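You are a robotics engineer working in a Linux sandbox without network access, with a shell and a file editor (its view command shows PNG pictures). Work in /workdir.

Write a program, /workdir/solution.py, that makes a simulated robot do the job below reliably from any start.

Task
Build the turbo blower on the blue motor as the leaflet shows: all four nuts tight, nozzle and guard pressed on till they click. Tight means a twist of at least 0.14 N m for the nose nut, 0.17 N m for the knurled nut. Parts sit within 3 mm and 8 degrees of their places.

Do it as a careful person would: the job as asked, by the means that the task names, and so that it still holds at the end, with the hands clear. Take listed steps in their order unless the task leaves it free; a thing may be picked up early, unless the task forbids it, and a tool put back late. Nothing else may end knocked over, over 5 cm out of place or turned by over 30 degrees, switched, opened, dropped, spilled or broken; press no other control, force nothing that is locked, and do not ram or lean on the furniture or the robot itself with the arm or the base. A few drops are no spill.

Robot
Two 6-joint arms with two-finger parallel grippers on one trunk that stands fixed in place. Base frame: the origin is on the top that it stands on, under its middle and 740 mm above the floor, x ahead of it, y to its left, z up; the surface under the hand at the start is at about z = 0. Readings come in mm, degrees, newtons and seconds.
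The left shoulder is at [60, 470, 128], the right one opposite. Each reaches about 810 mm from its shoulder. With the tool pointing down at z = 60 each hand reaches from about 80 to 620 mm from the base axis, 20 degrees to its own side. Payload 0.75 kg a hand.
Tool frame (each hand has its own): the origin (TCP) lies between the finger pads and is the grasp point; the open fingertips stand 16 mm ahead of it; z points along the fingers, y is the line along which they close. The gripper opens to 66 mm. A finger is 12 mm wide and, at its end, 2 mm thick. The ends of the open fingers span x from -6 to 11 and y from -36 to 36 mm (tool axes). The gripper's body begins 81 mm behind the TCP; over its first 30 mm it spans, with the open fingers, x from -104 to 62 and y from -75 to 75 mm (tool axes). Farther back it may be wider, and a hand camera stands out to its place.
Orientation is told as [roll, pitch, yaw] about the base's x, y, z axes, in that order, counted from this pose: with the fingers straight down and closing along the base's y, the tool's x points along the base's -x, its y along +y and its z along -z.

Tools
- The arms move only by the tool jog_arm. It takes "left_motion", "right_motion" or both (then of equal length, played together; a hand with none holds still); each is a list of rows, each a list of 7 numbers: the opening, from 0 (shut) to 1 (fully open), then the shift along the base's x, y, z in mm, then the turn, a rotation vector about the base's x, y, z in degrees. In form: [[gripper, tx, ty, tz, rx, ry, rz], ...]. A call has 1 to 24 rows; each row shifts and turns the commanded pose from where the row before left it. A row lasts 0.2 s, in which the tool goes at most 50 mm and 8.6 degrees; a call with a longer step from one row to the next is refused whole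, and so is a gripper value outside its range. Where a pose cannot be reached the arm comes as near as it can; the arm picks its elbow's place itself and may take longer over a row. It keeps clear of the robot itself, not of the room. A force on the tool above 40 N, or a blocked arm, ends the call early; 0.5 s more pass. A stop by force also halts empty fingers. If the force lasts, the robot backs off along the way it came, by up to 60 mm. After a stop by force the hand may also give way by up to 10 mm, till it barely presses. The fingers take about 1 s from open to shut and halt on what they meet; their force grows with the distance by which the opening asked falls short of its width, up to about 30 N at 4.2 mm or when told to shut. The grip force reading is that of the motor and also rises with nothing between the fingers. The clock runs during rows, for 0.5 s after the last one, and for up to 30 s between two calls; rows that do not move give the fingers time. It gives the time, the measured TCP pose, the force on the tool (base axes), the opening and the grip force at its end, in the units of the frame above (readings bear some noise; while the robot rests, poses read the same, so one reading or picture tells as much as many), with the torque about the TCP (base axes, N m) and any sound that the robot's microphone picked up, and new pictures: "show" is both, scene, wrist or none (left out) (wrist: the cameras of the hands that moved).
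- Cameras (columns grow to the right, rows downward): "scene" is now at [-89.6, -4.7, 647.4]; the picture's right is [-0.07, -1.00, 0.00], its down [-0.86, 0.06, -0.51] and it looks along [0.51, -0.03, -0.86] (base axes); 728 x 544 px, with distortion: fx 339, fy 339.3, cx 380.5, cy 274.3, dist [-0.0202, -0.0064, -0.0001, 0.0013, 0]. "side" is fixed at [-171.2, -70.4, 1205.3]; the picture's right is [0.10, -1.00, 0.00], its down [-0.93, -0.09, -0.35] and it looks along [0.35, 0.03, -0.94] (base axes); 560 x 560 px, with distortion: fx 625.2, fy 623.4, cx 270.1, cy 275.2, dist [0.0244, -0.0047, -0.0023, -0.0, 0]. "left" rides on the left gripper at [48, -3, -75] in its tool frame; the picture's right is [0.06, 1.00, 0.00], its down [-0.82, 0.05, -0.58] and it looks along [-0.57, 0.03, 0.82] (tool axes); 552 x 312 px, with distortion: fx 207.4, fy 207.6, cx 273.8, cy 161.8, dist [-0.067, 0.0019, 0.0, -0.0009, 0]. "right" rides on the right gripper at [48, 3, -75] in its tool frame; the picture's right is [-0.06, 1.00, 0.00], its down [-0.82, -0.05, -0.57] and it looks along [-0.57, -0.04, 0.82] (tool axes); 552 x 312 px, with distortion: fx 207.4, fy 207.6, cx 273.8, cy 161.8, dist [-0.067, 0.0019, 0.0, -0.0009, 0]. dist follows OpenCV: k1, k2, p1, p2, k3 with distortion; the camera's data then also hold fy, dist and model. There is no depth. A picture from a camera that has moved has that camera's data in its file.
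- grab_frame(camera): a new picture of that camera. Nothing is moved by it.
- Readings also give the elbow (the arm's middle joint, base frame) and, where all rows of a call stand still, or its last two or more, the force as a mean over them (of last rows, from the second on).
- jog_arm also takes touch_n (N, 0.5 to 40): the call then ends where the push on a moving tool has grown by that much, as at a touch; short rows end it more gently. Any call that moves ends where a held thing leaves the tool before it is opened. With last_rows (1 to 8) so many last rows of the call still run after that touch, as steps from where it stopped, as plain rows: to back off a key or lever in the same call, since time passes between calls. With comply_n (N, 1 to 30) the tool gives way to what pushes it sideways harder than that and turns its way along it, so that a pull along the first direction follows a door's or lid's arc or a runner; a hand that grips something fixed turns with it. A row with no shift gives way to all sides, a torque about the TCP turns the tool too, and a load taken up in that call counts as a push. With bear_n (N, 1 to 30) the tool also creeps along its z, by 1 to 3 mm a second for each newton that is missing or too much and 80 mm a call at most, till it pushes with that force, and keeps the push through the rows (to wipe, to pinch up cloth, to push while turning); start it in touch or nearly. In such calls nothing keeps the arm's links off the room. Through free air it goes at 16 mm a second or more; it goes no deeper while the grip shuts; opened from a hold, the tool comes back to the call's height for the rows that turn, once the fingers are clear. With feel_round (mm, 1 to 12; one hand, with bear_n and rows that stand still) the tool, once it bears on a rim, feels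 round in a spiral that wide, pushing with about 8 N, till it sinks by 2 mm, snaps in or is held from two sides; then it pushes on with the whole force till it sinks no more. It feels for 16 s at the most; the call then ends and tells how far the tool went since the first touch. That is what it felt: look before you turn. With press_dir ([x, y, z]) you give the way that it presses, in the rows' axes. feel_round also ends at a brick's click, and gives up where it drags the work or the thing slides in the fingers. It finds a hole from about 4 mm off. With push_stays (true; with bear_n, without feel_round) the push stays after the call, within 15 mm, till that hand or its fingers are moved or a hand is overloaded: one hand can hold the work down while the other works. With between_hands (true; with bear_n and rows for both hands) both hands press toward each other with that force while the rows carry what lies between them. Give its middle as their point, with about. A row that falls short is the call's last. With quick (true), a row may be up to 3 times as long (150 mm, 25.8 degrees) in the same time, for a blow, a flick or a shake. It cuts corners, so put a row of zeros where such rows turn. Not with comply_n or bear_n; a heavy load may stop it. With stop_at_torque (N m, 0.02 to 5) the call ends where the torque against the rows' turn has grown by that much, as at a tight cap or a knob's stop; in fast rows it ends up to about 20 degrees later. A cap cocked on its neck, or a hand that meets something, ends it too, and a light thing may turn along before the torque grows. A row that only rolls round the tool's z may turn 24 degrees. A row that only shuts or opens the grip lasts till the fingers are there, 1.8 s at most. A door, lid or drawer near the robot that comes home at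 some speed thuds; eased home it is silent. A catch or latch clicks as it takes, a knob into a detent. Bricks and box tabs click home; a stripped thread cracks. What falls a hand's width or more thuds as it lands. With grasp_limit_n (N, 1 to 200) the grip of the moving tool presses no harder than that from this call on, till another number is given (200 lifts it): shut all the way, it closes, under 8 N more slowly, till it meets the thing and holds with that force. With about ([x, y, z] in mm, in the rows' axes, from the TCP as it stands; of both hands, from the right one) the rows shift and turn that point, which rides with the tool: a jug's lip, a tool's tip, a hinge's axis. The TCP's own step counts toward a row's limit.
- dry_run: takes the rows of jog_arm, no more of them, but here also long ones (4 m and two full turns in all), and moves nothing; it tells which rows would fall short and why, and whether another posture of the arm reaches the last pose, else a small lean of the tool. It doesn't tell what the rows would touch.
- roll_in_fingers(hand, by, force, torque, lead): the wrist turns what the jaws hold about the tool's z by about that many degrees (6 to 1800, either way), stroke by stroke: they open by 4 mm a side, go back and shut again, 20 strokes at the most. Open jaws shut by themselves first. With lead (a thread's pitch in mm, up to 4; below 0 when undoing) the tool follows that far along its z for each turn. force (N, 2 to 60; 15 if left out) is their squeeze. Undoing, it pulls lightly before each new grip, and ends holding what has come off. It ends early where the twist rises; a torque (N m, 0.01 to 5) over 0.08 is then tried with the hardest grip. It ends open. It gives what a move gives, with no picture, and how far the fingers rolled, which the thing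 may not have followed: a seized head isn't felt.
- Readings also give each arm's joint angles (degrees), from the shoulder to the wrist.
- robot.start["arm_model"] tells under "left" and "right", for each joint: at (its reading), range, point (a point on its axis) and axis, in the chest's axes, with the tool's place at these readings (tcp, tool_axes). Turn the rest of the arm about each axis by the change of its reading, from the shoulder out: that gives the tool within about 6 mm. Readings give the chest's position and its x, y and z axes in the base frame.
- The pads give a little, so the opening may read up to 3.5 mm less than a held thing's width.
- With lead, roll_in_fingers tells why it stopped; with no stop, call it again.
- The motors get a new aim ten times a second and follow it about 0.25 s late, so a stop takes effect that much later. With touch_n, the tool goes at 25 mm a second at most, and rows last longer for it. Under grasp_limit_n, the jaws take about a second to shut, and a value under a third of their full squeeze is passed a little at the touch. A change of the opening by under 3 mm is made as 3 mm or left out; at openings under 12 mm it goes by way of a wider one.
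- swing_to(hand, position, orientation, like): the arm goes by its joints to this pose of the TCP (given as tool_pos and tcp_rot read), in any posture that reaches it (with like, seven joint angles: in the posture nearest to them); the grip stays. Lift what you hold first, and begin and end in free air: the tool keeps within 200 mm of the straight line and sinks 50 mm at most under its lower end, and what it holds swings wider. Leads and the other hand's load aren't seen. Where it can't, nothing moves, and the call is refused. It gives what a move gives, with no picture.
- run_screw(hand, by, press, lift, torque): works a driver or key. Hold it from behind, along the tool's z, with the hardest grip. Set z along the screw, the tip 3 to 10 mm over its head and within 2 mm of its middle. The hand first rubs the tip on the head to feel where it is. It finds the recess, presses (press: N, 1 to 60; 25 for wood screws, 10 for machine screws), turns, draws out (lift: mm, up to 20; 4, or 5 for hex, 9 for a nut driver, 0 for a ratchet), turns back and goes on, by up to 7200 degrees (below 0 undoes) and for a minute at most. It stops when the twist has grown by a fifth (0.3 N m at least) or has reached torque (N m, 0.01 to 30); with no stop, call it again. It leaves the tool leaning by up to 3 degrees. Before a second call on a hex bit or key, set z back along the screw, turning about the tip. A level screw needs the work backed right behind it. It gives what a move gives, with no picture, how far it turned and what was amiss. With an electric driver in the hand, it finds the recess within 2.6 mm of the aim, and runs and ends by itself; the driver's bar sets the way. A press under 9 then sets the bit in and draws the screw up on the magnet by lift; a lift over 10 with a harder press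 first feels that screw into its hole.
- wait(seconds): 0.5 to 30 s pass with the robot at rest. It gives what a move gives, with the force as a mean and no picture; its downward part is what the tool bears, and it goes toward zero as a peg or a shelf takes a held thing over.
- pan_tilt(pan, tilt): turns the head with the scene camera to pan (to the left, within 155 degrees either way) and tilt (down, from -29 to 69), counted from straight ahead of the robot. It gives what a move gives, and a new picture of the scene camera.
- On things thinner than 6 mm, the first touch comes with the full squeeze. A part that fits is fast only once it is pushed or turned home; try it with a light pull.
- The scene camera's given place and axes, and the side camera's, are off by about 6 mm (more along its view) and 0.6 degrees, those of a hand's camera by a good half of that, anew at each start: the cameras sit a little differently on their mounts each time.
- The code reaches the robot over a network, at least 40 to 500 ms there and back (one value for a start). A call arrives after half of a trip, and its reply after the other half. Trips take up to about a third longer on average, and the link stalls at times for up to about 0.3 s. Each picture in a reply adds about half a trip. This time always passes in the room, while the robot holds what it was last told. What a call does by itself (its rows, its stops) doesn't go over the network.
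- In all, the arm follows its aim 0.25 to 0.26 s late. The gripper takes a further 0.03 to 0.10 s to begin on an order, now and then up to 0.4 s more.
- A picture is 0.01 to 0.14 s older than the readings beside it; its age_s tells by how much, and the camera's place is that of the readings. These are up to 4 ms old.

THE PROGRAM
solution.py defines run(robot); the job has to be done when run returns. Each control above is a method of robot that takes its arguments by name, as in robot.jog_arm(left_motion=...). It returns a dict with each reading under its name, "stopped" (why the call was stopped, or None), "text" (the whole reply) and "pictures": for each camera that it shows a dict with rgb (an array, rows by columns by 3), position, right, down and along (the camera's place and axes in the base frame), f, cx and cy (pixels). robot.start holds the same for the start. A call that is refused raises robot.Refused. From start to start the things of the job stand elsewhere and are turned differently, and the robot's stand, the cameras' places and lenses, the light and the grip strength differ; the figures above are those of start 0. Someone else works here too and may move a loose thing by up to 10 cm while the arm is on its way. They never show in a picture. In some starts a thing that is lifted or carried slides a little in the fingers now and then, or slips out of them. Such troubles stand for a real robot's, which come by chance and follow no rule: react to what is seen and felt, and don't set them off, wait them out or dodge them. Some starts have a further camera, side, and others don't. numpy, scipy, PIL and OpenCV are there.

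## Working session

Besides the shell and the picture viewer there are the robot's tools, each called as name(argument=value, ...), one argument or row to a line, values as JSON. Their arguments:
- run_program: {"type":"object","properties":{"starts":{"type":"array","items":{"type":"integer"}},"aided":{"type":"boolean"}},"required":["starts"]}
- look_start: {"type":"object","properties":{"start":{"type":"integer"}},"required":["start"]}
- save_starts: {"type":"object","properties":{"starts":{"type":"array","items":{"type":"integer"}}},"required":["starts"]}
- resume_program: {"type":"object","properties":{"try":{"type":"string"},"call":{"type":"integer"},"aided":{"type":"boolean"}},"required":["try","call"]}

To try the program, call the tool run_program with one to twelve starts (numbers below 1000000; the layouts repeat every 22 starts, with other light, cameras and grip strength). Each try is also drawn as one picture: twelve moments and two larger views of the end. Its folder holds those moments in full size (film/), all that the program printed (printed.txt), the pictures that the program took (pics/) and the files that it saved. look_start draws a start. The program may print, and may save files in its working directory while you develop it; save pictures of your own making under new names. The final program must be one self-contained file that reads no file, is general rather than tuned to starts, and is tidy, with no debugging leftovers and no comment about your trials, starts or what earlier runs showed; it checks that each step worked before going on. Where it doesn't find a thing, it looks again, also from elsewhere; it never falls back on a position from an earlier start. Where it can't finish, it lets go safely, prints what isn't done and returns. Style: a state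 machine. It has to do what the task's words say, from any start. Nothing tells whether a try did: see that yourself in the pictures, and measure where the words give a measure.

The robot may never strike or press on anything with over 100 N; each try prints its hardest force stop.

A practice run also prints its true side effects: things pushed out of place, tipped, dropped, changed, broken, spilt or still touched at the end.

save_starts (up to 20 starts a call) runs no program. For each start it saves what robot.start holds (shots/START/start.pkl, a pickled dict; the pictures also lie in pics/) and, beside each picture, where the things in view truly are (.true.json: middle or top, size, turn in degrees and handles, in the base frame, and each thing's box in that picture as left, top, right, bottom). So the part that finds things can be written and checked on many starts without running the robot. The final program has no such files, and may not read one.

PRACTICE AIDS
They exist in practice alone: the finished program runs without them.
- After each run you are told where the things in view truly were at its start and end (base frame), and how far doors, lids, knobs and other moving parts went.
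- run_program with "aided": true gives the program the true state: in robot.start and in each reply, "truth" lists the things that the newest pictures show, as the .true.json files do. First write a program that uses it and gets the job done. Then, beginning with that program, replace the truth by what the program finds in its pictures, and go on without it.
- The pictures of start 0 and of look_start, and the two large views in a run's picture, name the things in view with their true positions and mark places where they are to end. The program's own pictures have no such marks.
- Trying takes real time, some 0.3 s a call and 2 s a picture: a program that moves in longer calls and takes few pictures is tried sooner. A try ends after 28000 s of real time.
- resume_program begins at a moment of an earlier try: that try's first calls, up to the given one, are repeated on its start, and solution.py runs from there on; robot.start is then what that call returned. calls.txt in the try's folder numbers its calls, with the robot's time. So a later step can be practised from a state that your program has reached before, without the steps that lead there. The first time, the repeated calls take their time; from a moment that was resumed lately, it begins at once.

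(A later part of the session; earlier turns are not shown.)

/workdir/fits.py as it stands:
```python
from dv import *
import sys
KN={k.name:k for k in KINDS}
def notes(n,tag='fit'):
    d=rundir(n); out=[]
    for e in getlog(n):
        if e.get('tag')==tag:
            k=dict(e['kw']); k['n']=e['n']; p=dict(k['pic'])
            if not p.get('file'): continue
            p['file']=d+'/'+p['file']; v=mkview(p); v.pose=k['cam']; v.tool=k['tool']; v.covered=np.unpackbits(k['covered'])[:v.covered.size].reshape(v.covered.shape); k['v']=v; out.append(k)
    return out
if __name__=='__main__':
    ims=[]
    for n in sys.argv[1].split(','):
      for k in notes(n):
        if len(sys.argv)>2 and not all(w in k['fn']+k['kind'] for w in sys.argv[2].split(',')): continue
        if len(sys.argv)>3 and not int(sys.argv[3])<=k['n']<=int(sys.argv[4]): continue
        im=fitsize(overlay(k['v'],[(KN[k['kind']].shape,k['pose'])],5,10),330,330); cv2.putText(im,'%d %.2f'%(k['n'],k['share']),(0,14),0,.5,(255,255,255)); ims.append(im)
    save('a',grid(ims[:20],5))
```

```bash
cd /workdir; cat src/h_plan.py; cat build.py; cat tr.py
```

```text
# ---------------------------------------------------------------- the leaflet's steps, and how to hold each part

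def tipped(back, height, tilt, yaw=0.0, aside=0.0):
    """A vane's pose in its slot's frame: its thin end drawn back from the slot's, at this height and tipped down."""
    return shift(back - 15, aside, height) @ pose(rz(yaw) @ ry(-tilt)) @ shift(15)


class Step:
    """One part to fit. seats: its poses on the motor, of which any free one will do. It first meets the motor `entry` mm
    above its seat, and left to itself it `stays` so far above it. A nut is then turned till it has the twist `needed`;
    for a part that is pressed home, `pressing` is the fingers' opening and the height on the part where they end."""

    def __init__(self, kind, seats, entry, stays=0.0, needed=0.0, pressing=None, clicks=False):
        self.kind, self.seats, self.entry, self.stays = kind, seats, entry, stays
        self.needed, self.pressing, self.clicks = needed, pressing, clicks
        self.lead_in = tipped(11, entry + 5, 8) if kind is VANE else shift(z=entry + 5)


def on_shaft(kind, height, **options):
    return Step(kind, [shift(z=height)], SHAFT_TOP - height, **options)


NUT_SEAT, NOZZLE_SEAT, GUARD_SEAT = CASING_SEAT + np.array([LUG_TOP, INLET_TOP - 10.3, INLET_TOP + 19])
STEPS = ([on_shaft(BEARING, -34.5, stays=7, pressing=(17.5, 22)), on_shaft(COLLAR, -12.5)]
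         + [Step(VANE, [slot @ shift(z=-SLOT_DEPTH) for slot in SLOTS], SLOT_DEPTH, pressing=(1, VANE.height))] * 7
         + [on_shaft(IMPELLER, SHAFT_STEP), on_shaft(SLEEVE, 48), on_shaft(NOSE_NUT, 62.8, stays=6, needed=0.14),
            on_shaft(CASING, CASING_SEAT)]
         + [Step(KNURLED_NUT, [stud @ shift(z=NUT_SEAT) for stud in STUDS], STUD_TOP - NUT_SEAT, stays=7.5, needed=0.17)] * 3
         + [Step(NOZZLE, [shift(z=NOZZLE_SEAT)], 9, stays=1, pressing=(40, 27), clicks=True),
            Step(GUARD, [shift(z=GUARD_SEAT)], 7, stays=2, pressing=(5, 23.6), clicks=True)])
BACK_OFF = 55.0
TURNS = np.array([pose(rz(angle)) for angle in range(0, 360, 15)])


class Grips:
    """The ways to hold a kind of part, as the tool's poses in its frame. The tool comes from one of its sides,
    slanting about the line along which the fingers close, and in a tight place also rolled."""

    def __init__(self, kind):
        nut = kind in (NOSE_NUT, KNURLED_NUT)
        sides = [a + b for a in range(0, 360, 90) for b in (-20, 0, 20)] if kind is VANE else range(0, 360, 15)
        steepest = 140 if len(kind.rests) > 1 else 50
        slants = sorted([*range(-steepest, steepest + 1, 10), -5, 5])
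        rolls = (-24, -12, 0, 12, 24) if kind.width < 40 else (0,)
        self.side, self.slant, self.roll = np.reshape(np.meshgrid(sides, slants, rolls), (3, -1))
        askew = np.abs(wrap(4 * self.side) / 4) * (kind is VANE)
        self.lengthwise = (kind is VANE) & (np.abs(np.sin(np.radians(self.side))) > 0.7)
        self.widths = np.where(self.lengthwise, 30, kind.width + askew / 5)
        self.plain = (self.roll == 0) & (askew == 0)
        self.fitting = self.plain & ~self.lengthwise & (np.abs(self.slant) <= (10 if nut or kind in (NOZZLE, GUARD) else 40))
        self.risk = (self.roll / 12) ** 2 + askew / 10 * (1 + 3 * self.lengthwise) + self.lengthwise
        if kind is CASING:  # the studs' lugs must show beside the fingers
            self.risk += 3 * (np.abs(wrap(self.side[:, None] + 180 - STUD_ANGLES)).min(1) < 28)
        wide = kind.points[norm(kind.points[:, :2]) > self.widths.max() / 2 + 3]
        shelf = SLOT_DEPTH + 3.5 if kind is VANE else wide[:, 2].max() + 3.5 if len(wide) else -9
        dip = 5 * np.abs(np.sin(np.radians(self.slant))) + kind.width / 2 * np.abs(np.sin(np.radians(self.roll)))
        self.tools = np.tile(np.eye(4), (len(self.side), 1, 1))
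        self.tools[:, :3, :3] = about(2, self.side) @ about(1, self.slant) @ about(0, self.roll) @ DOWN
        self.tools[:, 0, 3] = 5 * (kind is VANE) * ~self.lengthwise  # by its thick end, which is the last to go into a slot
        self.tools[:, 2, 3] = np.maximum(kind.tips + 2, shelf + dip)
        self.risk[self.tools[:, 2, 3] > kind.height - 2] = np.inf
        self.tools = self.tools @ shift(0 if nut else -3, 0, -14)


GRIPS = {kind: Grips(kind) for kind in KINDS}


def opening_for(width):
    return min(width + 12, FULL_OPENING)


def tilt_of(tools):
    return np.degrees(np.arccos(np.clip(-tools[..., 2, 2], -1, 1)))


def remoteness(tools, other):
    """How far poses are from another, a degree counting as a millimetre."""
    cosine = ((tools[..., :3, :3] * other[:3, :3]).sum((-1, -2)) - 1) / 2
    return norm(tools[..., :3, 3] - other[:3, 3]) + np.degrees(np.arccos(np.clip(cosine, -1, 1)))


def tightness(gap):
    return np.where(gap > 0.8, 4 * np.clip(1 - gap / 9, 0, 1) ** 2, np.inf)


def kept_above(tools, width, level):
    """The same poses, raised as far as needed to keep the fingertips' corners just over a level."""
    corners = block((-1.6, 8.5), (-width / 2 - 1, width / 2 + 1), (16,))
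    tools = tools.copy()
    tools[..., 2, 3] += np.maximum(level + 0.2 - placed(tools, corners)[..., 2].min(-1), 0)
    return tools


def reach_costs(arm, solids, tools, opening, outside=None):
    """How awkward it is to work in each of these poses and to come straight from a pose outside; infinite if impossible."""
    outside = tools @ shift(z=-BACK_OFF) if outside is None else outside
    costs = np.where(tilt_of(tools) < 62, (tilt_of(tools) / 35) ** 2, np.inf)
    away = lambda share: (tools + share * (outside - tools))[np.isfinite(costs)]
    for share, weight in ((0, 1), (1, 0.5)):
        if np.isfinite(costs).any():
            costs[np.isfinite(costs)] += weight * arm.strain(away(share))
    gap = np.min([gaps(solids, away(share), hand_balls(opening)) for share in (0, 0.15, 0.35, 0.6, 1)], 0)
    costs[np.isfinite(costs)] += tightness(gap)
    return costs


def stances(kind, frame):
    """The poses that describe a part as it lies: a reversible one may count either end as its top."""
    other = frame @ pose(rx(180), kind.height * UP)
    return [stance for stance in (frame, other)[:1 + kind.reversible] if stance[2, 2] > -0.7]


def squared(kind, hold):
    """The pose in the fingers of a part that has turned till it lies flat against their pads."""
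    across = hold[1, :3]
    flat = unit(across * (1, 1, 0)) if kind is not VANE else np.sign(across) * (np.abs(across) == np.abs(across).max())
    axis = hold[:3, :3] @ unit(np.cross(flat, across))
    return shift(*FINGERTIPS) @ pose(turn(axis * angle_between(flat, across))) @ shift(*-FINGERTIPS) @ hold


class Choice:
    """An arm, its tool's pose and the part's pose that goes with it."""

    def __init__(self, cost=np.inf, arm=None, tool=None, part=None, width=0.0, seat=None):
        self.cost, self.arm, self.tool, self.part, self.width, self.seat = cost, arm, tool, part, width, seat

    def __lt__(self, other):
        return self.cost < other.cost


def presser(arms, solids, spot, opening):
    """The arm and the tool's pose in which the fingers' ends best push straight down on a spot, and that point of them."""
    choices = []
    for arm, slant in itertools.product(arms, range(-12, 13, 3)):
        tip = np.array([3.5 - np.clip(slant, -4, 4), 0, 16])
        tools = shift(*spot) @ TURNS @ pose(ry(slant) @ DOWN) @ shift(*-tip)
        cramped = np.clip(7 - gaps(solids, shift(z=3) @ tools, hand_balls(opening)), 0, 7) / 2
        costs = (arm.strain(tools) + arm.strain(shift(z=20) @ tools) / 4 + remoteness(tools, arm.tool) / 1000
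                 + cramped + (slant / 8) ** 2 + norm(spot - SHOULDERS[arm.side]) / 80)
        choices.append((Choice(costs.min(), arm, tools[costs.argmin()]), tip))
    return min(choices, key=lambda entry: entry[0])


class Planner:
    """Chooses how to take a loose part, and where to put it: into a seat, or onto the bench to be taken anew."""

    def __init__(self, arms, room, step, seats, thing):
        self.arms, self.step, self.kind, self.thing = arms, step, step.kind, thing
        self.solids = room.solids(without=thing)
        self.seats = [(seat, room.motor @ seat) for seat in seats]
        self.grips = grips = GRIPS[self.kind]
        self.fitting = {arm: np.full(len(grips.tools), np.inf) for arm in arms}
        for arm, fitting in self.fitting.items():
            fitting[grips.fitting] = np.min([self.seat_costs(arm, frame, grips.tools[grips.fitting])
                                             for _, frame in self.seats], 0)
            for slant in set(grips.slant) if self.kind.round else ():
                fitting[grips.fitting & (grips.slant == slant)] = fitting[grips.slant == slant].min()
        self.detour = min(fitting.min() for fitting in self.fitting.values()) + 2 + 2 * thing.moves

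    def seat_costs(self, arm, parts, tools):
        """parts: poses of the seated part; tools: poses of the tool in the part's frame."""
        lift = max(0, 9 - self.kind.tips - self.step.seats[0][2, 3])
        return 2 * reach_costs(arm, self.solids, shift(z=lift) @ parts @ tools, self.kind.width + 3,
                               shift(z=7) @ parts @ self.step.lead_in @ tools)

    def grip(self, frame, level, plain):
        grips, choices = self.grips, [Choice()]
        standing = (tilt_of(grips.tools) / 35) ** 2 + tightness(gaps([], grips.tools, hand_balls(30)))
        standing = np.where(tilt_of(grips.tools) < 62, standing, 9).clip(0, 9)
        for arm, stance, width in itertools.product(self.arms, stances(self.kind, frame), set(grips.widths)):
            tools = stance @ grips.tools
            even = np.abs(tools[:, 2, 1]) < np.sin(np.radians(np.abs(grips.roll) + 9))
            these = np.flatnonzero((grips.widths == width) & even & (grips.plain if plain else ~grips.plain))
            tools = kept_above(tools[these], width, level)
            costs = (reach_costs(arm, self.solids, tools, opening_for(width))
                     + (grips.risk + np.minimum(self.fitting[arm], self.detour + standing))[these])
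            if self.kind is VANE and stance[2, 2] < 0.7:
                costs += (tilt_of(tools) / 22) ** 2  # slanted fingertips get little of its thin end
            tools, costs = tools[np.isfinite(costs)], costs[np.isfinite(costs)]
            if len(costs):
                costs += self.drawbacks(arm, tools, carry(stance, self.kind.middle))
                choices.append(Choice(costs.min(), arm, tools[costs.argmin()], stance, width))
        return min(choices)

    def drawbacks(self, arm, tools, middle):
        """For each grip: that the part is out of sight on the way in, that the hand is elsewhere, that it has failed."""
        outside = tools @ shift(z=-BACK_OFF)
        unseen = sight_gaps(self.solids, middle, (outside @ arm.mount)[:, :3, 3]) < min(self.kind.radius / 2, 6)
        elsewhere = np.minimum(remoteness(outside, arm.aimed) / 60, 0.7)
        failed = sum(remoteness(tools, tool) < 25 for tool in self.thing.failed_grips)
        return 2.5 * unseen + elsewhere + 1.5 * failed

    def take(self):
        thing = self.thing
        choice = self.grip(thing.pose, thing.level, True)
        if choice.cost < self.detour + 1 or thing.flat:
            return choice
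        return min(choice, self.grip(thing.pose, thing.level, False))

    def shove(self):
        """The shut fingers' pose behind the part, and the part's pose at a better place to which they can push it."""
        thing, points = self.thing, np.concatenate(self.thing.hulls)
        moves = (spokes(range(0, 360, 15)) * np.reshape((30, 55), (2, 1, 1))).reshape(-1, 3)
        room = distances(self.solids, points + np.linspace(0, 1, 6)[:, None, None, None] * moves[:, None]).min((2, 3))
        moves = moves[room[1:].min(0) > np.minimum(room[0] - 1, 2)]
        room = distances(self.solids, thing.middle + moves[:, None] + np.outer((0, 35, 70), UP)).min((1, 2))
        moves, room = (values[np.argsort(-room)[:20]] for values in (moves, np.minimum(room, 60)))
        costs = [min(self.grip(shift(*move) @ thing.pose, thing.level, True).cost, self.detour + 16) for move in moves] - room / 12
        choices = [Choice()]
        for i in np.argsort(costs):
            if costs[i] < min(choices).cost:
                choices += [self.pusher(arm, moves[i], costs[i]) for arm in self.arms]
        return min(choices)

    def pusher(self, arm, move, cost):
        """The best way for one arm to push the part so far with the very ends of its fingers."""
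        thing, balls, way = self.thing, hand_balls(0), unit(move)
        own = np.array([solid(hull) for hull in thing.hulls])
        tools = shift(*thing.middle[:2], thing.level - 20) @ leaning(np.random.default_rng(thing.moves), 700, 180, 45)
        tools = kept_above(tools @ shift(*-FINGERTIPS), 2, thing.level + 1.5)
        tools = tools[arm.strain(tools) < 2]
        if not len(tools):
            return Choice()
        backs = np.arange(0, self.kind.radius + 25, 2.0)
        clear = [(distances(own, placed(tools, balls) - back * way).min(-1) - balls[:, 3]).min(-1) > 5 for back in backs]
        backs = backs[np.argmax(clear, 0)]
        tools[:, :3, 3] -= backs[:, None] * way
        costs = (cost + (backs - backs.min()) / 3 + 3 * (thing.flat and thing.pose[:3, 0] @ way > 0.5)
                 + reach_costs(arm, np.concatenate([self.solids, own]), tools, 0)
                 + reach_costs(arm, self.solids, shift(*move + 5 * way) @ tools, 0)
                 + tightness(gaps(self.solids, shift(*move / 2) @ tools, balls)))
        return Choice(costs.min(), arm, tools[costs.argmin()], shift(*move) @ thing.pose)

    def into_seat(self, arm, hold):
        choices = [Choice()]
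        slant = tilt_of(inv(hold))
        lengthwise = self.kind is VANE and abs(hold[1, 0]) > 0.5
        if slant < (14 if self.step.needed or self.step.clicks else 46) and not lengthwise:
            for seat, frame in self.seats:
                parts = frame @ (TURNS if self.kind.round else TURNS[:1])
                costs = self.seat_costs(arm, parts, inv(hold))
                choices.append(Choice(costs.min(), arm, parts[costs.argmin()] @ inv(hold), parts[costs.argmin()], seat=seat))
        return min(choices)

    def free_spots(self, arm):
        """Places on the bench with room for the part and the fingers, well apart, the most handy first."""
        spots = grid_of(450, 15) + (300, 0, 0)
        spots = spots[(spots[:, 0] > 60) & (spots[:, 0] < 460)]
        room = distances(self.solids, spots[:, None] + np.outer((5, 40, 75), UP)).min((1, 2)) - self.kind.radius
        spots, room = spots[room > 12], room[room > 12]
        far = {other: norm(spots[:, :2] - SHOULDERS[other.side][:2]) for other in self.arms}
        stretch = {other: np.clip((d - 430) / 110, 0, None) ** 2 + np.clip((280 - d) / 60, 0, None) ** 2
                   for other, d in far.items()}
        worry = (stretch[arm] + np.min([stretch[other] + min(self.fitting[other].min(), 20) for other in self.arms], 0)
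                 + 4 * np.clip(1 - room / 80, 0, 1) ** 2 + norm(spots - arm.tool[:3, 3]) / 600)
        chosen = []
        for spot in spots[np.argsort(worry)]:
            if all(norm(spot - other) > 45 for other in chosen):
                chosen.append(spot)
                yield spot

    def onto_bench(self, arm, hold, width):
        choices = [Choice()]
        for number, spot in enumerate(self.free_spots(arm)):
            for rest in self.kind.rests:
                parts = shift(*spot) @ TURNS @ self.kind.resting(rest)
                if self.kind.round and rest is not UPRIGHT:
                    parts = parts @ pose(rz(bearing_of(-hold[1, :2]) + 90))
                    parts = np.concatenate([parts, parts @ pose(rz(180))])
                tools = parts @ inv(hold)
                costs = reach_costs(arm, self.solids, tools, opening_for(width))
                for i in np.argsort(costs)[:1 if self.kind.round and rest is UPRIGHT else 6]:
                    if np.isfinite(costs[i]):
                        choices.append(Choice(costs[i] + self.grip(parts[i], 0, True).cost, arm, tools[i], parts[i]))
                if np.isfinite(min(choices).cost):
                    break
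            if number >= (2 if np.isfinite(min(choices).cost) else 12):
                break
        return min(choices)

    def put(self, arm, hold, width, trusted):
        choice = self.into_seat(arm, hold) if trusted else Choice()
        if choice.cost > self.detour + 0.5:
            aside = self.onto_bench(arm, hold, width)
            aside.cost += 2 + 2 * self.thing.moves
            choice = min(choice, aside)
        return choice
import sys,glob,json,os
# usage: build.py final | build.py [k=v ...]
src='\n\n'.join(open(f).read().strip('\n')+'\n' for f in sorted(glob.glob('/workdir/src/*.py')))
if sys.argv[1:]==['final']: open('/workdir/solution.py','w').write(src); sys.exit()
cfg={}
for a in sys.argv[1:]:
    k,v=a.split('=',1); cfg[k]=int(v) if v.lstrip('-').isdigit() else v
if 'from' in cfg:
    from u import rundir
    n,call=cfg['from'].split(':'); d=rundir(n); f=sorted(glob.glob(d+'/ck_%04d_*.pkl'%int(call)),key=os.path.getmtime)[0 if cfg.get('first',1) else -1]; cfg['ckpt']=f; cfg['call']=int(call); print(f)
parts=[src]+[open('/workdir/'+f).read() for f in('devlog.py','devtruth.py')]+['CFG=%r\n'%cfg,open('/workdir/'+cfg.get('exp','devexp')+'.py').read(),open('/workdir/devtail.py').read()]
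open('/workdir/solution.py','w').write('\n'.join(parts)); compile('\n'.join(parts),'solution.py','exec')
import sys,re
from u import rundir
# tr.py run [states whose calls are shown] [from] [to]
show=sys.argv[2].split(',') if len(sys.argv)>2 else []; lo=int(sys.argv[3]) if len(sys.argv)>3 else 0; hi=int(sys.argv[4]) if len(sys.argv)>4 else 1e9
st='';n=0
for l in open(rundir(sys.argv[1])+'/trace.txt'):
    l=l.rstrip()
    m=re.match(r'\s*#(\d+)',l)
    if m: n=int(m.group(1))
    if l.startswith('#'): st=l.split()[1]
    if not lo<=n<=hi: continue
    if l.startswith('#') and not(st in show or 'all' in show or st in('APPROACH','SEARCH','RECOVER')): continue
    if l.startswith('     #') and not(st in show or 'all' in show): continue
    print(re.sub(r' +',' ',l).replace('[ ','[').replace(' ]',']'))
```

```bash
cd /workdir; python tr.py 36_10 all 30 70 | cut -c1-200 | head -70; cat showfit.py; cat devlog.py | head -80
```

```text
 #30 r rows 21 w 65.9 gf 0 F [2. 1. 6.] at [372. -122. 207.]
 #31 r rows 12 w 65.9 gf 0 F [-3. -2. 2.] at [331. -154. 187.]
 #32 r rows 20 w 65.9 gf 0 F [12. 2. 7.] at [290. -470. 291.]
 stock pics/049_scene.png +casing[544 -300] +impeller[113 284] +guard[407 -600] +nozzle[198 -504] +collar[238 80] +vane[460 145] +vane[273 147] +vane[193 -56] +vane[514 -126] +vane[177 41] +vane[304 -
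 stock pics/010_left.png +vane[430 -91]
#33 NEXT foil bearing left 18 cpu 22
#34 APPROACH foil bearing left 18 cpu 23
 #35 r rows 17 w 37.8 gf 0 F [1. 2. 6.] at [227. -207. 84.]
 examine foil bearing share 0.66 n 87 seen 1.00 [-0.3 -0.2 -1.9 0.1 -0. 0.] at [232.5 -200.7 9.1] TRUE c[239. -199. 11.] z[0. 22.] yaw -22 tilt 0
#35 GRASP foil bearing left 18 cpu 24
 #36 r rows 6 w 37.8 gf 0 F [2. 2. 7.] rel [-0.2 1. -14.6 0.1 0.1 -0.1]
 sharpen foil bearing share 0.80 n 102 seen 1.00 [0.6 0.6 -0.8 0. -0.3 0.] at [233.1 -200.1 8.3] TRUE c[239. -199. 11.] z[0. 22.] yaw -22 tilt 0
 #37 r rows 4 w 37.8 gf 0 F [1. 3. 8.] rel [0.5 1.3 1. 0. 0.2 -0.2]
 #38 r rows 3 w 25.4 gf 13 F [-1. -1. 7.] rel [0.9 1.4 1.3 0. 0.2 -0.2]
 #39 r rows 2 w 25.4 gf 12 F [-0. 0. -12.] rel [0.2 1.3 -4.6 -0.1 0.1 -0.3]
 #40 r rows 8 w 25.4 gf 12 F [1. 1. -12.] rel [0.2 0.4 -54.6 0.1 0. 0.1]
 in_hand foil bearing share 0.65 n 83 seen 1.00 [-0.2 0.1 -0.8 1.1 -1.1 0.5] near 0.65 far 0.73 [0.5 0.9 -1.6 1.9 -1.9 0.5] at [227.6 -207.4 63.8] TRUE c[233. -207. 66.] z[55. 77.] yaw -22 tilt 0
#40 CARRY foil bearing left 18 cpu 25
 #41 r rows 12 w 25.4 gf 12 F [-11. -14. -9.] rel [-1.4 -1. 117.1 -0. -0. -0.2]
 in_hand foil bearing share 0.80 n 101 seen 1.00 [0.3 0.4 -0.5 0.3 -0.4 0.2] near 0.80 far 0.80 [0.5 0.6 -0.9 0.4 -0.5 0.1] at [313. -102.6 176.3] TRUE c[317. -102. 179.] z[168. 191.] yaw -22 tilt 1
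#41 INSERT foil bearing left 18 cpu 25
 #42 r rows 3 w 25.4 gf 12 F [1. 2. 5.] rel [-0.6 0.3 110.5 -0.1 0.1 -0.1]
 #43 r rows 2 w 25.4 gf 13 F [-3. -4. 1.] rel [0.4 -0.3 109.8 -0.1 0.1 -0.1]
 #44 r rows 9 w 25.4 gf 13 F [1. 3. 6.] rel [0.5 -0.6 96.7 -0. 0.1 -0.1]
 in_hand foil bearing share 0.78 n 99 seen 1.00 [0.1 0.1 -0.3 -0.2 -0.1 0.2] near 0.78 far 0.83 [0.2 0.2 -0.7 -0.4 -0.1 0.2] at [315. -102.6 156.] TRUE c[320. -102. 160.] z[148. 171.] yaw -22 tilt 2
 #45 r rows 10 w 25.4 gf 12 F [2. 2. 6.] rel [0.9 -0.7 42.7 -0.2 -0.1 0.1]
 #46 r rows 2 w 25.4 gf 12 F [-1. -3. 3.] rel [-1. 0.4 41.8 -0.2 -0. 0.4]
 #47 r rows 2 w 25.4 gf 13 F [-9. -10. -3.] rel [-0.7 -1. 40.7 -0.5 0.1 0.3]
 #48 r rows 2 w 25.4 gf 12 F [-11. -13. -4.] rel [0.8 0.5 42. -0.3 0.1 0.3]
 #49 r rows 10 w 25.4 gf 12 F [2. 1. 12.] rel [0.8 0.9 2.8 -0.3 0. 0.1]
 in_hand foil bearing share 0.46 n 59 seen 1.00 [0. 0.2 0.2 0.2 -0.3 0.2] near 0.46 far 0.52 [1.6 3.1 -2.3 4.7 -0.8 -0.8] at [315.3 -100.7 62.5] TRUE c[320. -100. 66.] z[54. 78.] yaw -22 tilt 2
#49 RELEASE foil bearing left 18 cpu 25
 #50 r rows 3 w 34.3 gf 0 F [2. 6. 14.] at [316. -101. 81.]
 #51 r rows 13 w 34.3 gf 0 F [-1. -0. -10.] at [315. -102. 182.]
#51 CHECK foil bearing left 18 cpu 25
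 #52 r rows 1 w 34.3 gf 0 F [-0. 1. -8.] at [315. -102. 182.]
 on_motor foil bearing share 0.42 n 57 seen 1.00 [-0.8 -0.1 -0.2 0. -0.4 0.] near 0.42 far 0.52 [-0.4 0.5 -5.3 -0.5 0.1 -0.] at [313.6 -102.4 61.8] TRUE c[320. -100. 60.] z[48. 72.] yaw -23 tilt 2
 #53 r rows 15 w 65.9 gf 0 F [1. 3. 6.] at [317. -136. 141.]
 on_motor foil bearing share 0.41 n 53 seen 1.00 [0.6 -1.5 -0.6 0.6 0.1 0.] near 0.41 far 0.43 [-0.4 0.1 -4.6 -0.3 -0.4 -0.] at [315. -103.9 61.4] TRUE c[320. -100. 60.] z[48. 72.] yaw -23 tilt 2
 #54 r rows 21 w 65.9 gf 0 F [12. -0. 8.] at [288. -471. 291.]
 #55 l rows 24 w 65.9 gf 0 F [3. -6. 5.] at [235. -77. 125.]
 on_motor foil bearing share 0.40 n 51 seen 1.00 [-0.9 1.7 -1. -0.7 -0.4 0.] near 0.40 far 0.48 [1.1 0.5 -5.7 0.4 0.8 0.] at [313.4 -100.4 61.] TRUE c[320. -100. 60.] z[48. 72.] yaw -23 tilt 2
!! the foil bearing is not in its seat
#55 RECOVER foil bearing left 18 cpu 26
#55 NEXT foil bearing left 18 cpu 26
#56 APPROACH foil bearing left 18 cpu 27
 #57 l rows 24 w 65.9 gf 0 F [10. -1. 5.] at [289. 468. 291.]
 #58 r rows 14 w 37.8 gf 0 F [1. 1. 6.] at [411. -502. 84.]
 examine knurled nut share 0.87 n 89 seen 1.00 [-0.3 -0.1 -0.3 -0. -0. 0.] at [403.2 -503.8 8.5] TRUE c[413. -500. 9.] z[0. 18.] yaw 57 tilt 0
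#58 NEXT foil bearing left 18 cpu 27
#59 APPROACH foil bearing left 18 cpu 28
 #60 r rows 8 w 37.8 gf 0 F [15. 1. 0.] at [320. -442. 87.]
 examine knurled nut share 0.84 n 87 seen 1.00 [-0.6 0.3 -0. -0. -0. -0.] at [316.4 -442.6 8.8] TRUE c[326. -440. 9.] z[0. 18.] yaw 27 tilt 0
#60 NEXT foil bearing left 18 cpu 29
#61 SEARCH foil bearing left 18 cpu 29
 #62 r rows 11 w 65.9 gf 0 F [1. 0. -8.] at [286. -472. 290.]
 #64 r rows 14 w 65.9 gf 0 F [-16. -12. -3.] at [413. -228. 147.]
 #65 r rows 23 w 65.9 gf 0 F [12. 24. 5.] at [275. 57. 144.]
 #66 r rows 21 w 65.9 gf 0 F [10. 2. 6.] at [288. -470. 292.]
 #67 l rows 14 w 65.9 gf 0 F [10. 3. 5.] at [189. 562. 139.]
 #68 l rows 14 w 65.9 gf 0 F [-8. 1. -8.] at [291. 469. 288.]
 #69 r rows 21 w 65.9 gf 0 F [1. 1. 6.] at [276. -498. 127.]
 #70 r rows 10 w 65.9 gf 0 F [9. -5. 0.] at [239. -583. 114.]
from fits import *
# showfit.py runs filter [from to] [scale]: whole pictures with the fit
ims=[]; k_=float(sys.argv[5]) if len(sys.argv)>5 else 1
for n in sys.argv[1].split(','):
  for k in notes(n):
    if not all(w in k['fn']+k['kind'] for w in sys.argv[2].split(',')): continue
    if len(sys.argv)>3 and not int(sys.argv[3])<=k['n']<=int(sys.argv[4]): continue
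    im=overlay(k['v'],[(KN[k['kind']].shape,k['pose'])],2,10,[0,0,999,999]); im=cv2.resize(im,None,fx=k_/2,fy=k_/2,interpolation=cv2.INTER_AREA)
    cv2.putText(im,'%s %d %s %.2f'%(n,k['n'],k['fn'],k['share']),(0,14),0,.5,(255,255,255)); ims.append(im)
save('a',grid(ims[:12],max(1,int(1700//ims[0].shape[1]))))
import pickle as _pk, os as _os, time as _tm, glob as _gl
class Logged:
    def __init__(s,robot):
        s._r=robot; s.Refused=robot.Refused; s._f=open('log.pkl','wb'); s._seen=set(); s.n=0
        s.truth=[]; s.start=robot.start; s._put('start',{},robot.start,0)
    def _put(s,name,kw,r,dt):
        new=sorted(set(_gl.glob('pics/*.png'))-s._seen); s._seen|=set(new)
        if r.get('pictures'): s.truth=r.get('truth',[])
        d=dict(r); P={}
        for c,p in (r.get('pictures') or {}).items():
            f=[x for x in new if x.endswith('_'+c+'.png')]
            P[c]={k:v for k,v in p.items() if k!='rgb'}; P[c]['file']=f[-1] if f else None; p['file']=P[c]['file']
        d['pictures']=P
        _pk.dump(dict(n=s.n,name=name,kw=kw,r=d,dt=dt),s._f); s._f.flush()
    def note(s,tag,**kw):
        _pk.dump(dict(n=s.n,name='note',tag=tag,kw=kw),s._f); s._f.flush()
    def __getattr__(s,name):
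        def call(**kw):
            t=_tm.time(); r=getattr(s._r,name)(**kw); s.n+=1; s._put(name,kw,r,_tm.time()-t); return r
        return call
```

```bash
cd /workdir; cat src/b_vision.py src/c_shapes.py
```

```text
# ---------------------------------------------------------------- pictures and edge fitting

BRIGHT, DARK, ORANGE, BRASS, GREY, ANY = range(6)  # what is higher inside an edge than outside
CUE_STEP = np.array([0.10, 0.10, 0.025, 0.018, 0.012, 0.0])  # the least step of each cue that counts


def cues(colour):
    r, g, b = colour[..., 0], colour[..., 1], colour[..., 2]
    total = r + g + b + 0.12
    light = np.log(np.maximum(total, 0.05))
    return np.stack([light, -light, (r - g) / total, (0.5 * (r + g) - b) / total, (r - g) / total, 0 * r], -1)


def sample(image, pixels):
    flat = np.clip(pixels.reshape(-1, 2), -9, 9999).astype(np.float32)
    count = len(flat)
    flat = np.concatenate([flat, np.zeros((-count % 256 or 256, 2), np.float32)]).reshape(-1, 256, 2)
    values = cv2.remap(image, flat, None, cv2.INTER_CUBIC, borderMode=cv2.BORDER_REPLICATE)
    return values.reshape(-1, *image.shape[2:])[:count].reshape(*pixels.shape[:-1], *image.shape[2:])


class Paint(enum.IntEnum):
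    BENCH, HIDDEN, SILVER, BLACK, RED, ORANGE, BRASS, YELLOW = range(8)


def paints(colour):
    """Each pixel's paint, told by how its hue and brightness differ from those of the green bench."""
    colour = cv2.GaussianBlur(colour, (0, 0), 0.6)
    r, g, b = np.moveaxis(colour, -1, 0)
    green = (g > 1.12 * r) & (g > 1.02 * b) & (g > 0.2)
    bench = np.median(colour[green], 0) if green.sum() > 400 else np.array([0.47, 0.61, 0.53])
    r, light, b = np.moveaxis(np.log((colour + 0.03) / (bench + 0.03)), -1, 0)
    strength, hue = np.hypot(r - light, b - light), np.degrees(np.arctan2(b - light, r - light))
    bright = light > 0.25
    even = cv2.morphologyEx(light, cv2.MORPH_GRADIENT, np.ones((9, 9))) < 0.2
    rules = {Paint.RED: (strength > 0.45) & (hue > -8) & (hue < 14),
             Paint.ORANGE: (strength > 0.42) & (hue < 0) & (hue > np.where(light < -0.6, -54, -36)) & ~bright,
             Paint.YELLOW: (strength > 0.65) & (hue < -55) & (hue > -110) & (light > -0.5),
             Paint.BRASS: (strength > np.where(bright, 0.2, 0.26)) & (hue < np.where(bright, -8, -24)) & (hue > -110),
             Paint.BENCH: (strength < np.select([(hue < -24) | (hue > 100), even], [0.27, 0.22], 0.15)) & (light > -0.85),
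             Paint.SILVER: light > -0.2}
    return np.select(list(rules.values()), list(rules), Paint.BLACK).astype(np.uint8)


class View:
    """A picture with its lens, the camera's pose in the base frame and a mask of covered pixels."""

    def __init__(self, picture):
        self.colour = picture["rgb"].astype(np.float32) / 255
        self.focal = np.array([picture["f"], picture.get("fy", picture["f"])], float)
        self.centre = np.array([picture["cx"], picture["cy"]], float)
        self.dist = np.array(picture.get("dist", np.zeros(5)), float)
        u, _, vt = np.linalg.svd(np.array([picture["right"], picture["down"], picture["along"]], float).T)
        self.pose = pose(u @ vt, picture["position"])
        self.covered = np.zeros(self.colour.shape[:2], np.uint8)

    def lens(self, points):
        depth = np.maximum(points[..., 2], 1e-3)
        x, y = np.clip(points[..., 0] / depth, -6, 6), np.clip(points[..., 1] / depth, -6, 6)
        k1, k2, p1, p2, k3 = self.dist
        r = np.minimum(x * x + y * y, 4.3)
        gain = 1 + r * (k1 + r * (k2 + r * k3))
        bent = np.stack([x * gain + 2 * p1 * x * y + p2 * (r + 2 * x * x),
                         y * gain + 2 * p2 * x * y + p1 * (r + 2 * y * y)], -1)
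        return self.centre + self.focal * bent

    def pixels(self, points):
        return self.lens(carry(inv(self.pose), points))

    def scale(self, points):
        """Pixels a millimetre at these points."""
        return self.focal[0] / np.maximum((points - self.pose[:3, 3]) @ self.pose[:3, 2], 1)

    def rays(self, pixels):
        matrix = np.array([[self.focal[0], 0, self.centre[0]], [0, self.focal[1], self.centre[1]], [0, 0, 1]])
        flat = cv2.undistortPoints(np.asarray(pixels, float).reshape(-1, 1, 2), matrix, self.dist)[:, 0]
        return unit(np.c_[flat, np.ones(len(flat))]) @ self.pose[:3, :3].T

    def on_level(self, pixels, height):
        rays = self.rays(pixels)
        return self.pose[:3, 3] + rays * ((height - self.pose[2, 3]) / np.minimum(rays[:, 2], -1e-3))[:, None]

    def shows(self, pixels, covered=None):
        covered = self.covered if covered is None else covered
        rows, columns = covered.shape
        u, v = np.rint(pixels[..., 0]).astype(int), np.rint(pixels[..., 1]).astype(int)
        inside = (u >= 2) & (u < columns - 2) & (v >= 2) & (v < rows - 2)
        return inside & (covered[np.clip(v, 0, rows - 1), np.clip(u, 0, columns - 1)] == 0)

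    def cover(self, hulls, margin=2, onto=None):
        """The mask with the outlines of these convex point sets (base frame) added."""
        mask = (self.covered if onto is None else onto).copy()
        for points in hulls:
            local = carry(inv(self.pose), points)
            local = local[local[:, 2] > 5]
            if len(local) > 2:
                outline = cv2.convexHull(np.rint(self.lens(local)).astype(np.int32))
                cv2.fillConvexPoly(mask, outline, 1)
                if margin:
                    cv2.polylines(mask, [outline], True, 1, 2 * margin + 1)
        return mask


class Edges:
    """Points on a thing's visible edges, with the way along each edge, the way out of it and its cue."""

    def __init__(self, points, along, out, cue):
        self.points = np.reshape(points, (-1, 3))
        self.along = np.broadcast_to(along, self.points.shape)
        self.out = np.broadcast_to(out, self.points.shape)
        self.cue = np.broadcast_to(cue, len(self.points)).astype(int)

    def __getitem__(self, keep):
        return Edges(self.points[keep], self.along[keep], self.out[keep], self.cue[keep])

    def moved(self, frame):
        return Edges(carry(frame, self.points), self.along @ frame[:3, :3].T, self.out @ frame[:3, :3].T, self.cue)

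    @staticmethod
    def join(parts):
        return Edges(*(np.concatenate([getattr(p, name) for p in parts]) for name in ("points", "along", "out", "cue")))

    @staticmethod
    def circle(radius, height, cue, step=2.0):
        out = spokes(np.linspace(0, 360, int(np.clip(2 * np.pi * radius / step, 14, 110)), endpoint=False))
        return Edges(radius * out + height * UP, np.cross(UP, out), out, cue)

    @staticmethod
    def line(a, b, out, cue, step=2.0):
        a, b = np.asarray(a, float), np.asarray(b, float)
        count = max(1, int(round(norm(b - a) / step)) - 1)
        return Edges(a + np.outer(np.arange(1, count + 1) / (count + 1), b - a), unit(b - a), out, cue)

    def in_picture(self, view, to_camera):
        """Pixels of the points and the unit normals there, pointing out."""
        at = view.lens(carry(to_camera, self.points))
        along = unit(view.lens(carry(to_camera, self.points + 0.1 * self.along)) - at)
        normal = np.stack([along[:, 1], -along[:, 0]], -1)
        outward = view.lens(carry(to_camera, self.points + 0.1 * self.out)) - at
        return at, normal * np.where((outward * normal).sum(1) < 0, -1, 1)[:, None]


def find_steps(view, at, normal, cue, reach):
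    """Along each normal, the offset of the best colour step that has the right cue, and whether there is one."""
    offsets = np.arange(-reach - 1.5, reach + 1.51, 0.5)
    colours = sample(view.colour, at[:, None] + normal[:, None] * offsets[:, None])
    rows = np.arange(len(at))
    level = cues(colours)[rows, :, cue]
    size = norm(colours[:, 4:] - colours[:, :-4])
    offsets = offsets[2:-2]
    fits = (level[:, :-4] - level[:, 4:] >= CUE_STEP[cue][:, None])[:, 1:-1]
    peak = fits & (size[:, 1:-1] >= size[:, :-2]) & (size[:, 1:-1] >= size[:, 2:]) & (size[:, 1:-1] > 0.04)
    worth = peak * np.sqrt(size[:, 1:-1]) * np.exp(-0.5 * (offsets[1:-1] / reach) ** 2)
    best = worth.argmax(1) + 1
    before, top, after = size[rows, best - 1], size[rows, best], size[rows, best + 1]
    between = np.clip(0.5 * (before - after) / np.minimum(before - 2 * top + after, -1e-6), -1, 1)
    return offsets[best] + 0.5 * between, peak.any(1)


class Fit:
    """A shape's pose in the base frame as one picture has it, and how well its edges were met."""

    def __init__(self, frame, share=0.0, count=0, seen=0.0, information=None):
        self.pose, self.share, self.count, self.seen, self.information = frame, share, count, seen, information


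def spread_about(axes, frame, deviations):
    """Deviations along and about some axes (a pose), as a spread for a shape that has this pose."""
    relative = inv(frame) @ axes
    rotation, lever = relative[:3, :3], np.radians(np.cross(relative[:3, 3], relative[:3, :3].T).T)
    return np.block([[rotation, lever], [0 * rotation, rotation]]) * deviations


def fit_shape(view, shape, guess, spread, reaches=(4, 3, 2, 1.5), covered=None, start=None):
    """Move a shape from a guess onto its edges. spread: how far it may be off along and about its own axes."""
    spread = np.asarray(spread, float)
    spread = np.diag(spread) if spread.ndim == 1 else spread
    prior = inv(view.pose) @ guess
    x = np.zeros(spread.shape[1])
    if start is not None:
        x = np.linalg.lstsq(spread, untwist(inv(guess) @ start), rcond=None)[0]
    for reach in reaches:
        to_camera = prior @ twist(spread @ x)
        edges = shape.edges(inv(to_camera)[:3, 3])
        at, normal = edges.in_picture(view, to_camera)
        visible = view.shows(at, covered)
        if visible.sum() < 6:
            return Fit(guess)
        edges, at, normal = edges[visible], at[visible], normal[visible]
        offset, found = find_steps(view, at, normal, edges.cue, reach)
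        slope = np.array([((view.lens(carry(prior @ twist(spread @ (x + 1e-3 * e)), edges.points)) - at)
                           * normal).sum(1) for e in np.eye(len(x))]).T / 1e-3
        step = np.zeros(len(x))
        for width in np.linspace(reach, 0.3 * reach, 4):
            weight = found / (1 + ((offset - slope @ step) / width) ** 2) ** 2 / 0.6 ** 2
            information = slope.T @ (slope * weight[:, None])
            step = np.linalg.solve(information + np.eye(len(x)), slope.T @ (weight * offset) - x)
        x += step
    met = found & (np.abs(offset - slope @ step) < 0.8)
    return Fit(guess @ twist(spread @ x), met.mean(), met.sum(), visible.mean(), information)


def edge_scores(view, edges, frames, covered=None):
    """For each of many poses of the same edges, how much of them the picture shows (-1 to 1)."""
    local = inv(view.pose) @ frames
    points = np.stack([edges.points, edges.points + 0.1 * edges.along, edges.points + 0.1 * edges.out])
    at, ahead, outside = view.lens(np.einsum("fij,knj->kfni", local[:, :3, :3], points) + local[:, None, :3, 3])
    along = unit(ahead - at)
    normal = np.stack([along[..., 1], -along[..., 0]], -1)
    normal *= np.where(((outside - at) * normal).sum(-1) < 0, -1.4, 1.4)[..., None]
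    pick = np.broadcast_to(edges.cue[None, :, None], (*at.shape[:2], 1))
    step = np.take_along_axis(cues(sample(view.colour, at - normal)) - cues(sample(view.colour, at + normal)), pick, 2)
    value = np.clip(step[..., 0] / (4 * CUE_STEP[edges.cue] + 1e-6), -1, 1)
    visible = view.shows(at, covered) & (edges.cue != ANY)
    return (value * visible).sum(1) / np.maximum(visible.sum(1), 0.4 * len(edges.points))


# ---------------------------------------------------------------- shapes

class Turned:
    """A solid of revolution about z. profile: its closed section as (radius, height), counter-clockwise.
    rims: (radius, height, cue) of its sharp circles. flanks: (index in the profile, cue) of its outline's sides."""

    def __init__(self, profile, rims, flanks=(), step=1.6):
        self.profile = np.array(profile, float)
        self.flanks, self.step = flanks, step
        self.rims = Edges.join([Edges.circle(r, z, cue, step) for r, z, cue, *_ in rims])
        self.rim_outline_only = np.concatenate(
            [np.full(len(Edges.circle(r, z, cue, step).points), bool(only)) for r, z, cue, *only in rims])

    def hides(self, points, eye):
        """Which points (in the shape's frame) the solid hides from the eye."""
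        way = eye - points
        (r0, z0), (r1, z1) = self.profile.T, np.roll(self.profile, -1, 0).T
        dr, dz = r1 - r0, np.where(np.abs(z1 - z0) < 1e-3, 1e-3, z1 - z0)
        base = r0 + (points[:, 2:] - z0) * dr / dz
        gain = way[:, 2:] * dr / dz
        a = (way[:, :2] ** 2).sum(1)[:, None] - gain ** 2
        b = (points[:, :2] * way[:, :2]).sum(1)[:, None] - base * gain
        c = (points[:, :2] ** 2).sum(1)[:, None] - base ** 2
        square = b * b - a * c
        root = np.sqrt(np.maximum(square, 0))
        hidden = np.zeros(len(points), bool)
        for sign in (-1, 1):
            t = (sign * root - b) / np.where(np.abs(a) < 1e-9, 1e-9, a)
            share = (points[:, 2:] + t * way[:, 2:] - z0) / dz
            hidden |= ((square > 0) & (t * norm(way)[:, None] > 0.7) & (t < 1) & (share >= 0) & (share <= 1)).any(1)
        return hidden

    def edges(self, eye):
        rims = self.rims
        behind = rims.points + 0.4 * rims.out + 60 * unit(rims.points - eye)
        parts = [rims[~(self.rim_outline_only & self.hides(behind, eye))]]
        for index, cue in self.flanks:
            (r0, z0), (r1, z1) = self.profile[index], self.profile[index + 1]
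            cosine = (r0 + (eye[2] - z0) * (r1 - r0) / (z1 - z0)) / max(norm(eye[:2]), 1e-6)
            if abs(cosine) < 0.9:
                for out in spokes(bearing_of(eye) + np.degrees(np.arccos(cosine)) * np.array([-1, 1])):
                    parts.append(Edges.line(r0 * out + z0 * UP, r1 * out + z1 * UP, out, cue, self.step))
        edges = Edges.join(parts)
        return edges[~self.hides(edges.points + 0.15 * edges.out * (edges.cue != DARK)[:, None], eye)]


class Prism:
    """A convex outline (counter-clockwise) drawn up along z from 0, or from a height under which it is out of sight.
    A face that is seen almost edge-on counts as hidden."""

    def __init__(self, outline, bottom, top, cue):
        self.low = np.c_[outline, np.full(len(outline), bottom)]
        self.high = np.c_[outline, np.full(len(outline), top)]
        self.normals = unit(np.cross(np.roll(self.low, -1, 0) - self.low, UP))
        self.cue = cue

    def edges(self, eye):
        facing = (unit(eye - self.low) * self.normals).sum(1) > 0.07
        parts = []
        for i, normal in enumerate(self.normals):
            for corners, cap in ((self.high, UP), (self.low, -UP))[:1 if self.low[0, 2] else 2]:
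                a, b = corners[i], corners[(i + 1) % len(corners)]
                seen = int(facing[i]) + int(unit(eye - corners[0]) @ cap > 0.07)
                if seen:
                    step = np.clip(norm(b - a) / 6, 0.5, 2)
                    parts.append(Edges.line(a, b, normal + cap, self.cue if seen == 1 else ANY, step))
            if facing[i] != facing[i - 1]:
                parts.append(Edges.line(self.low[i], self.high[i], normal + self.normals[i - 1], self.cue, 2.5))
        return Edges.join(parts)


class Drawing:
    """Edges that look the same from everywhere."""

    def __init__(self, edges):
        self.fixed = edges

    def edges(self, eye):
        return self.fixed


class BeforeGrey:
    """A shape before a grey ground, against which its own greyness does not tell."""

    def __init__(self, shape):
        self.shape = shape

    def edges(self, eye):
        edges = self.shape.edges(eye)
        return Edges(edges.points, edges.along, edges.out, np.where(edges.cue == GREY, ANY, edges.cue))


class Group:
    """Several shapes at their poses; the turned ones hide the others."""

    def __init__(self, members):
        self.members = members

    def edges(self, eye):
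        parts = []
        for shape, frame in self.members:
            edges = shape.edges(carry(inv(frame), eye)).moved(frame)
            for other, other_frame in self.members:
                if other is not shape and isinstance(other, Turned) and len(edges.points):
                    back = inv(other_frame)
                    edges = edges[~other.hides(carry(back, edges.points), carry(back, eye))]
            parts.append(edges)
        return Edges.join(parts)


def outline_edges(outline, cue, step=2.5):
    corners = np.c_[outline, np.zeros(len(outline))]
    return Edges.join([Edges.line(a, b, np.cross(b - a, UP), cue, step) for a, b in zip(corners, np.roll(corners, -1, 0))])


def wedge(half_length, thin, wide, blunt, shoulder):
    return np.array([(-half_length, -thin), (shoulder, -wide), (half_length, -blunt),
                     (half_length, blunt), (shoulder, wide), (-half_length, thin)])
```

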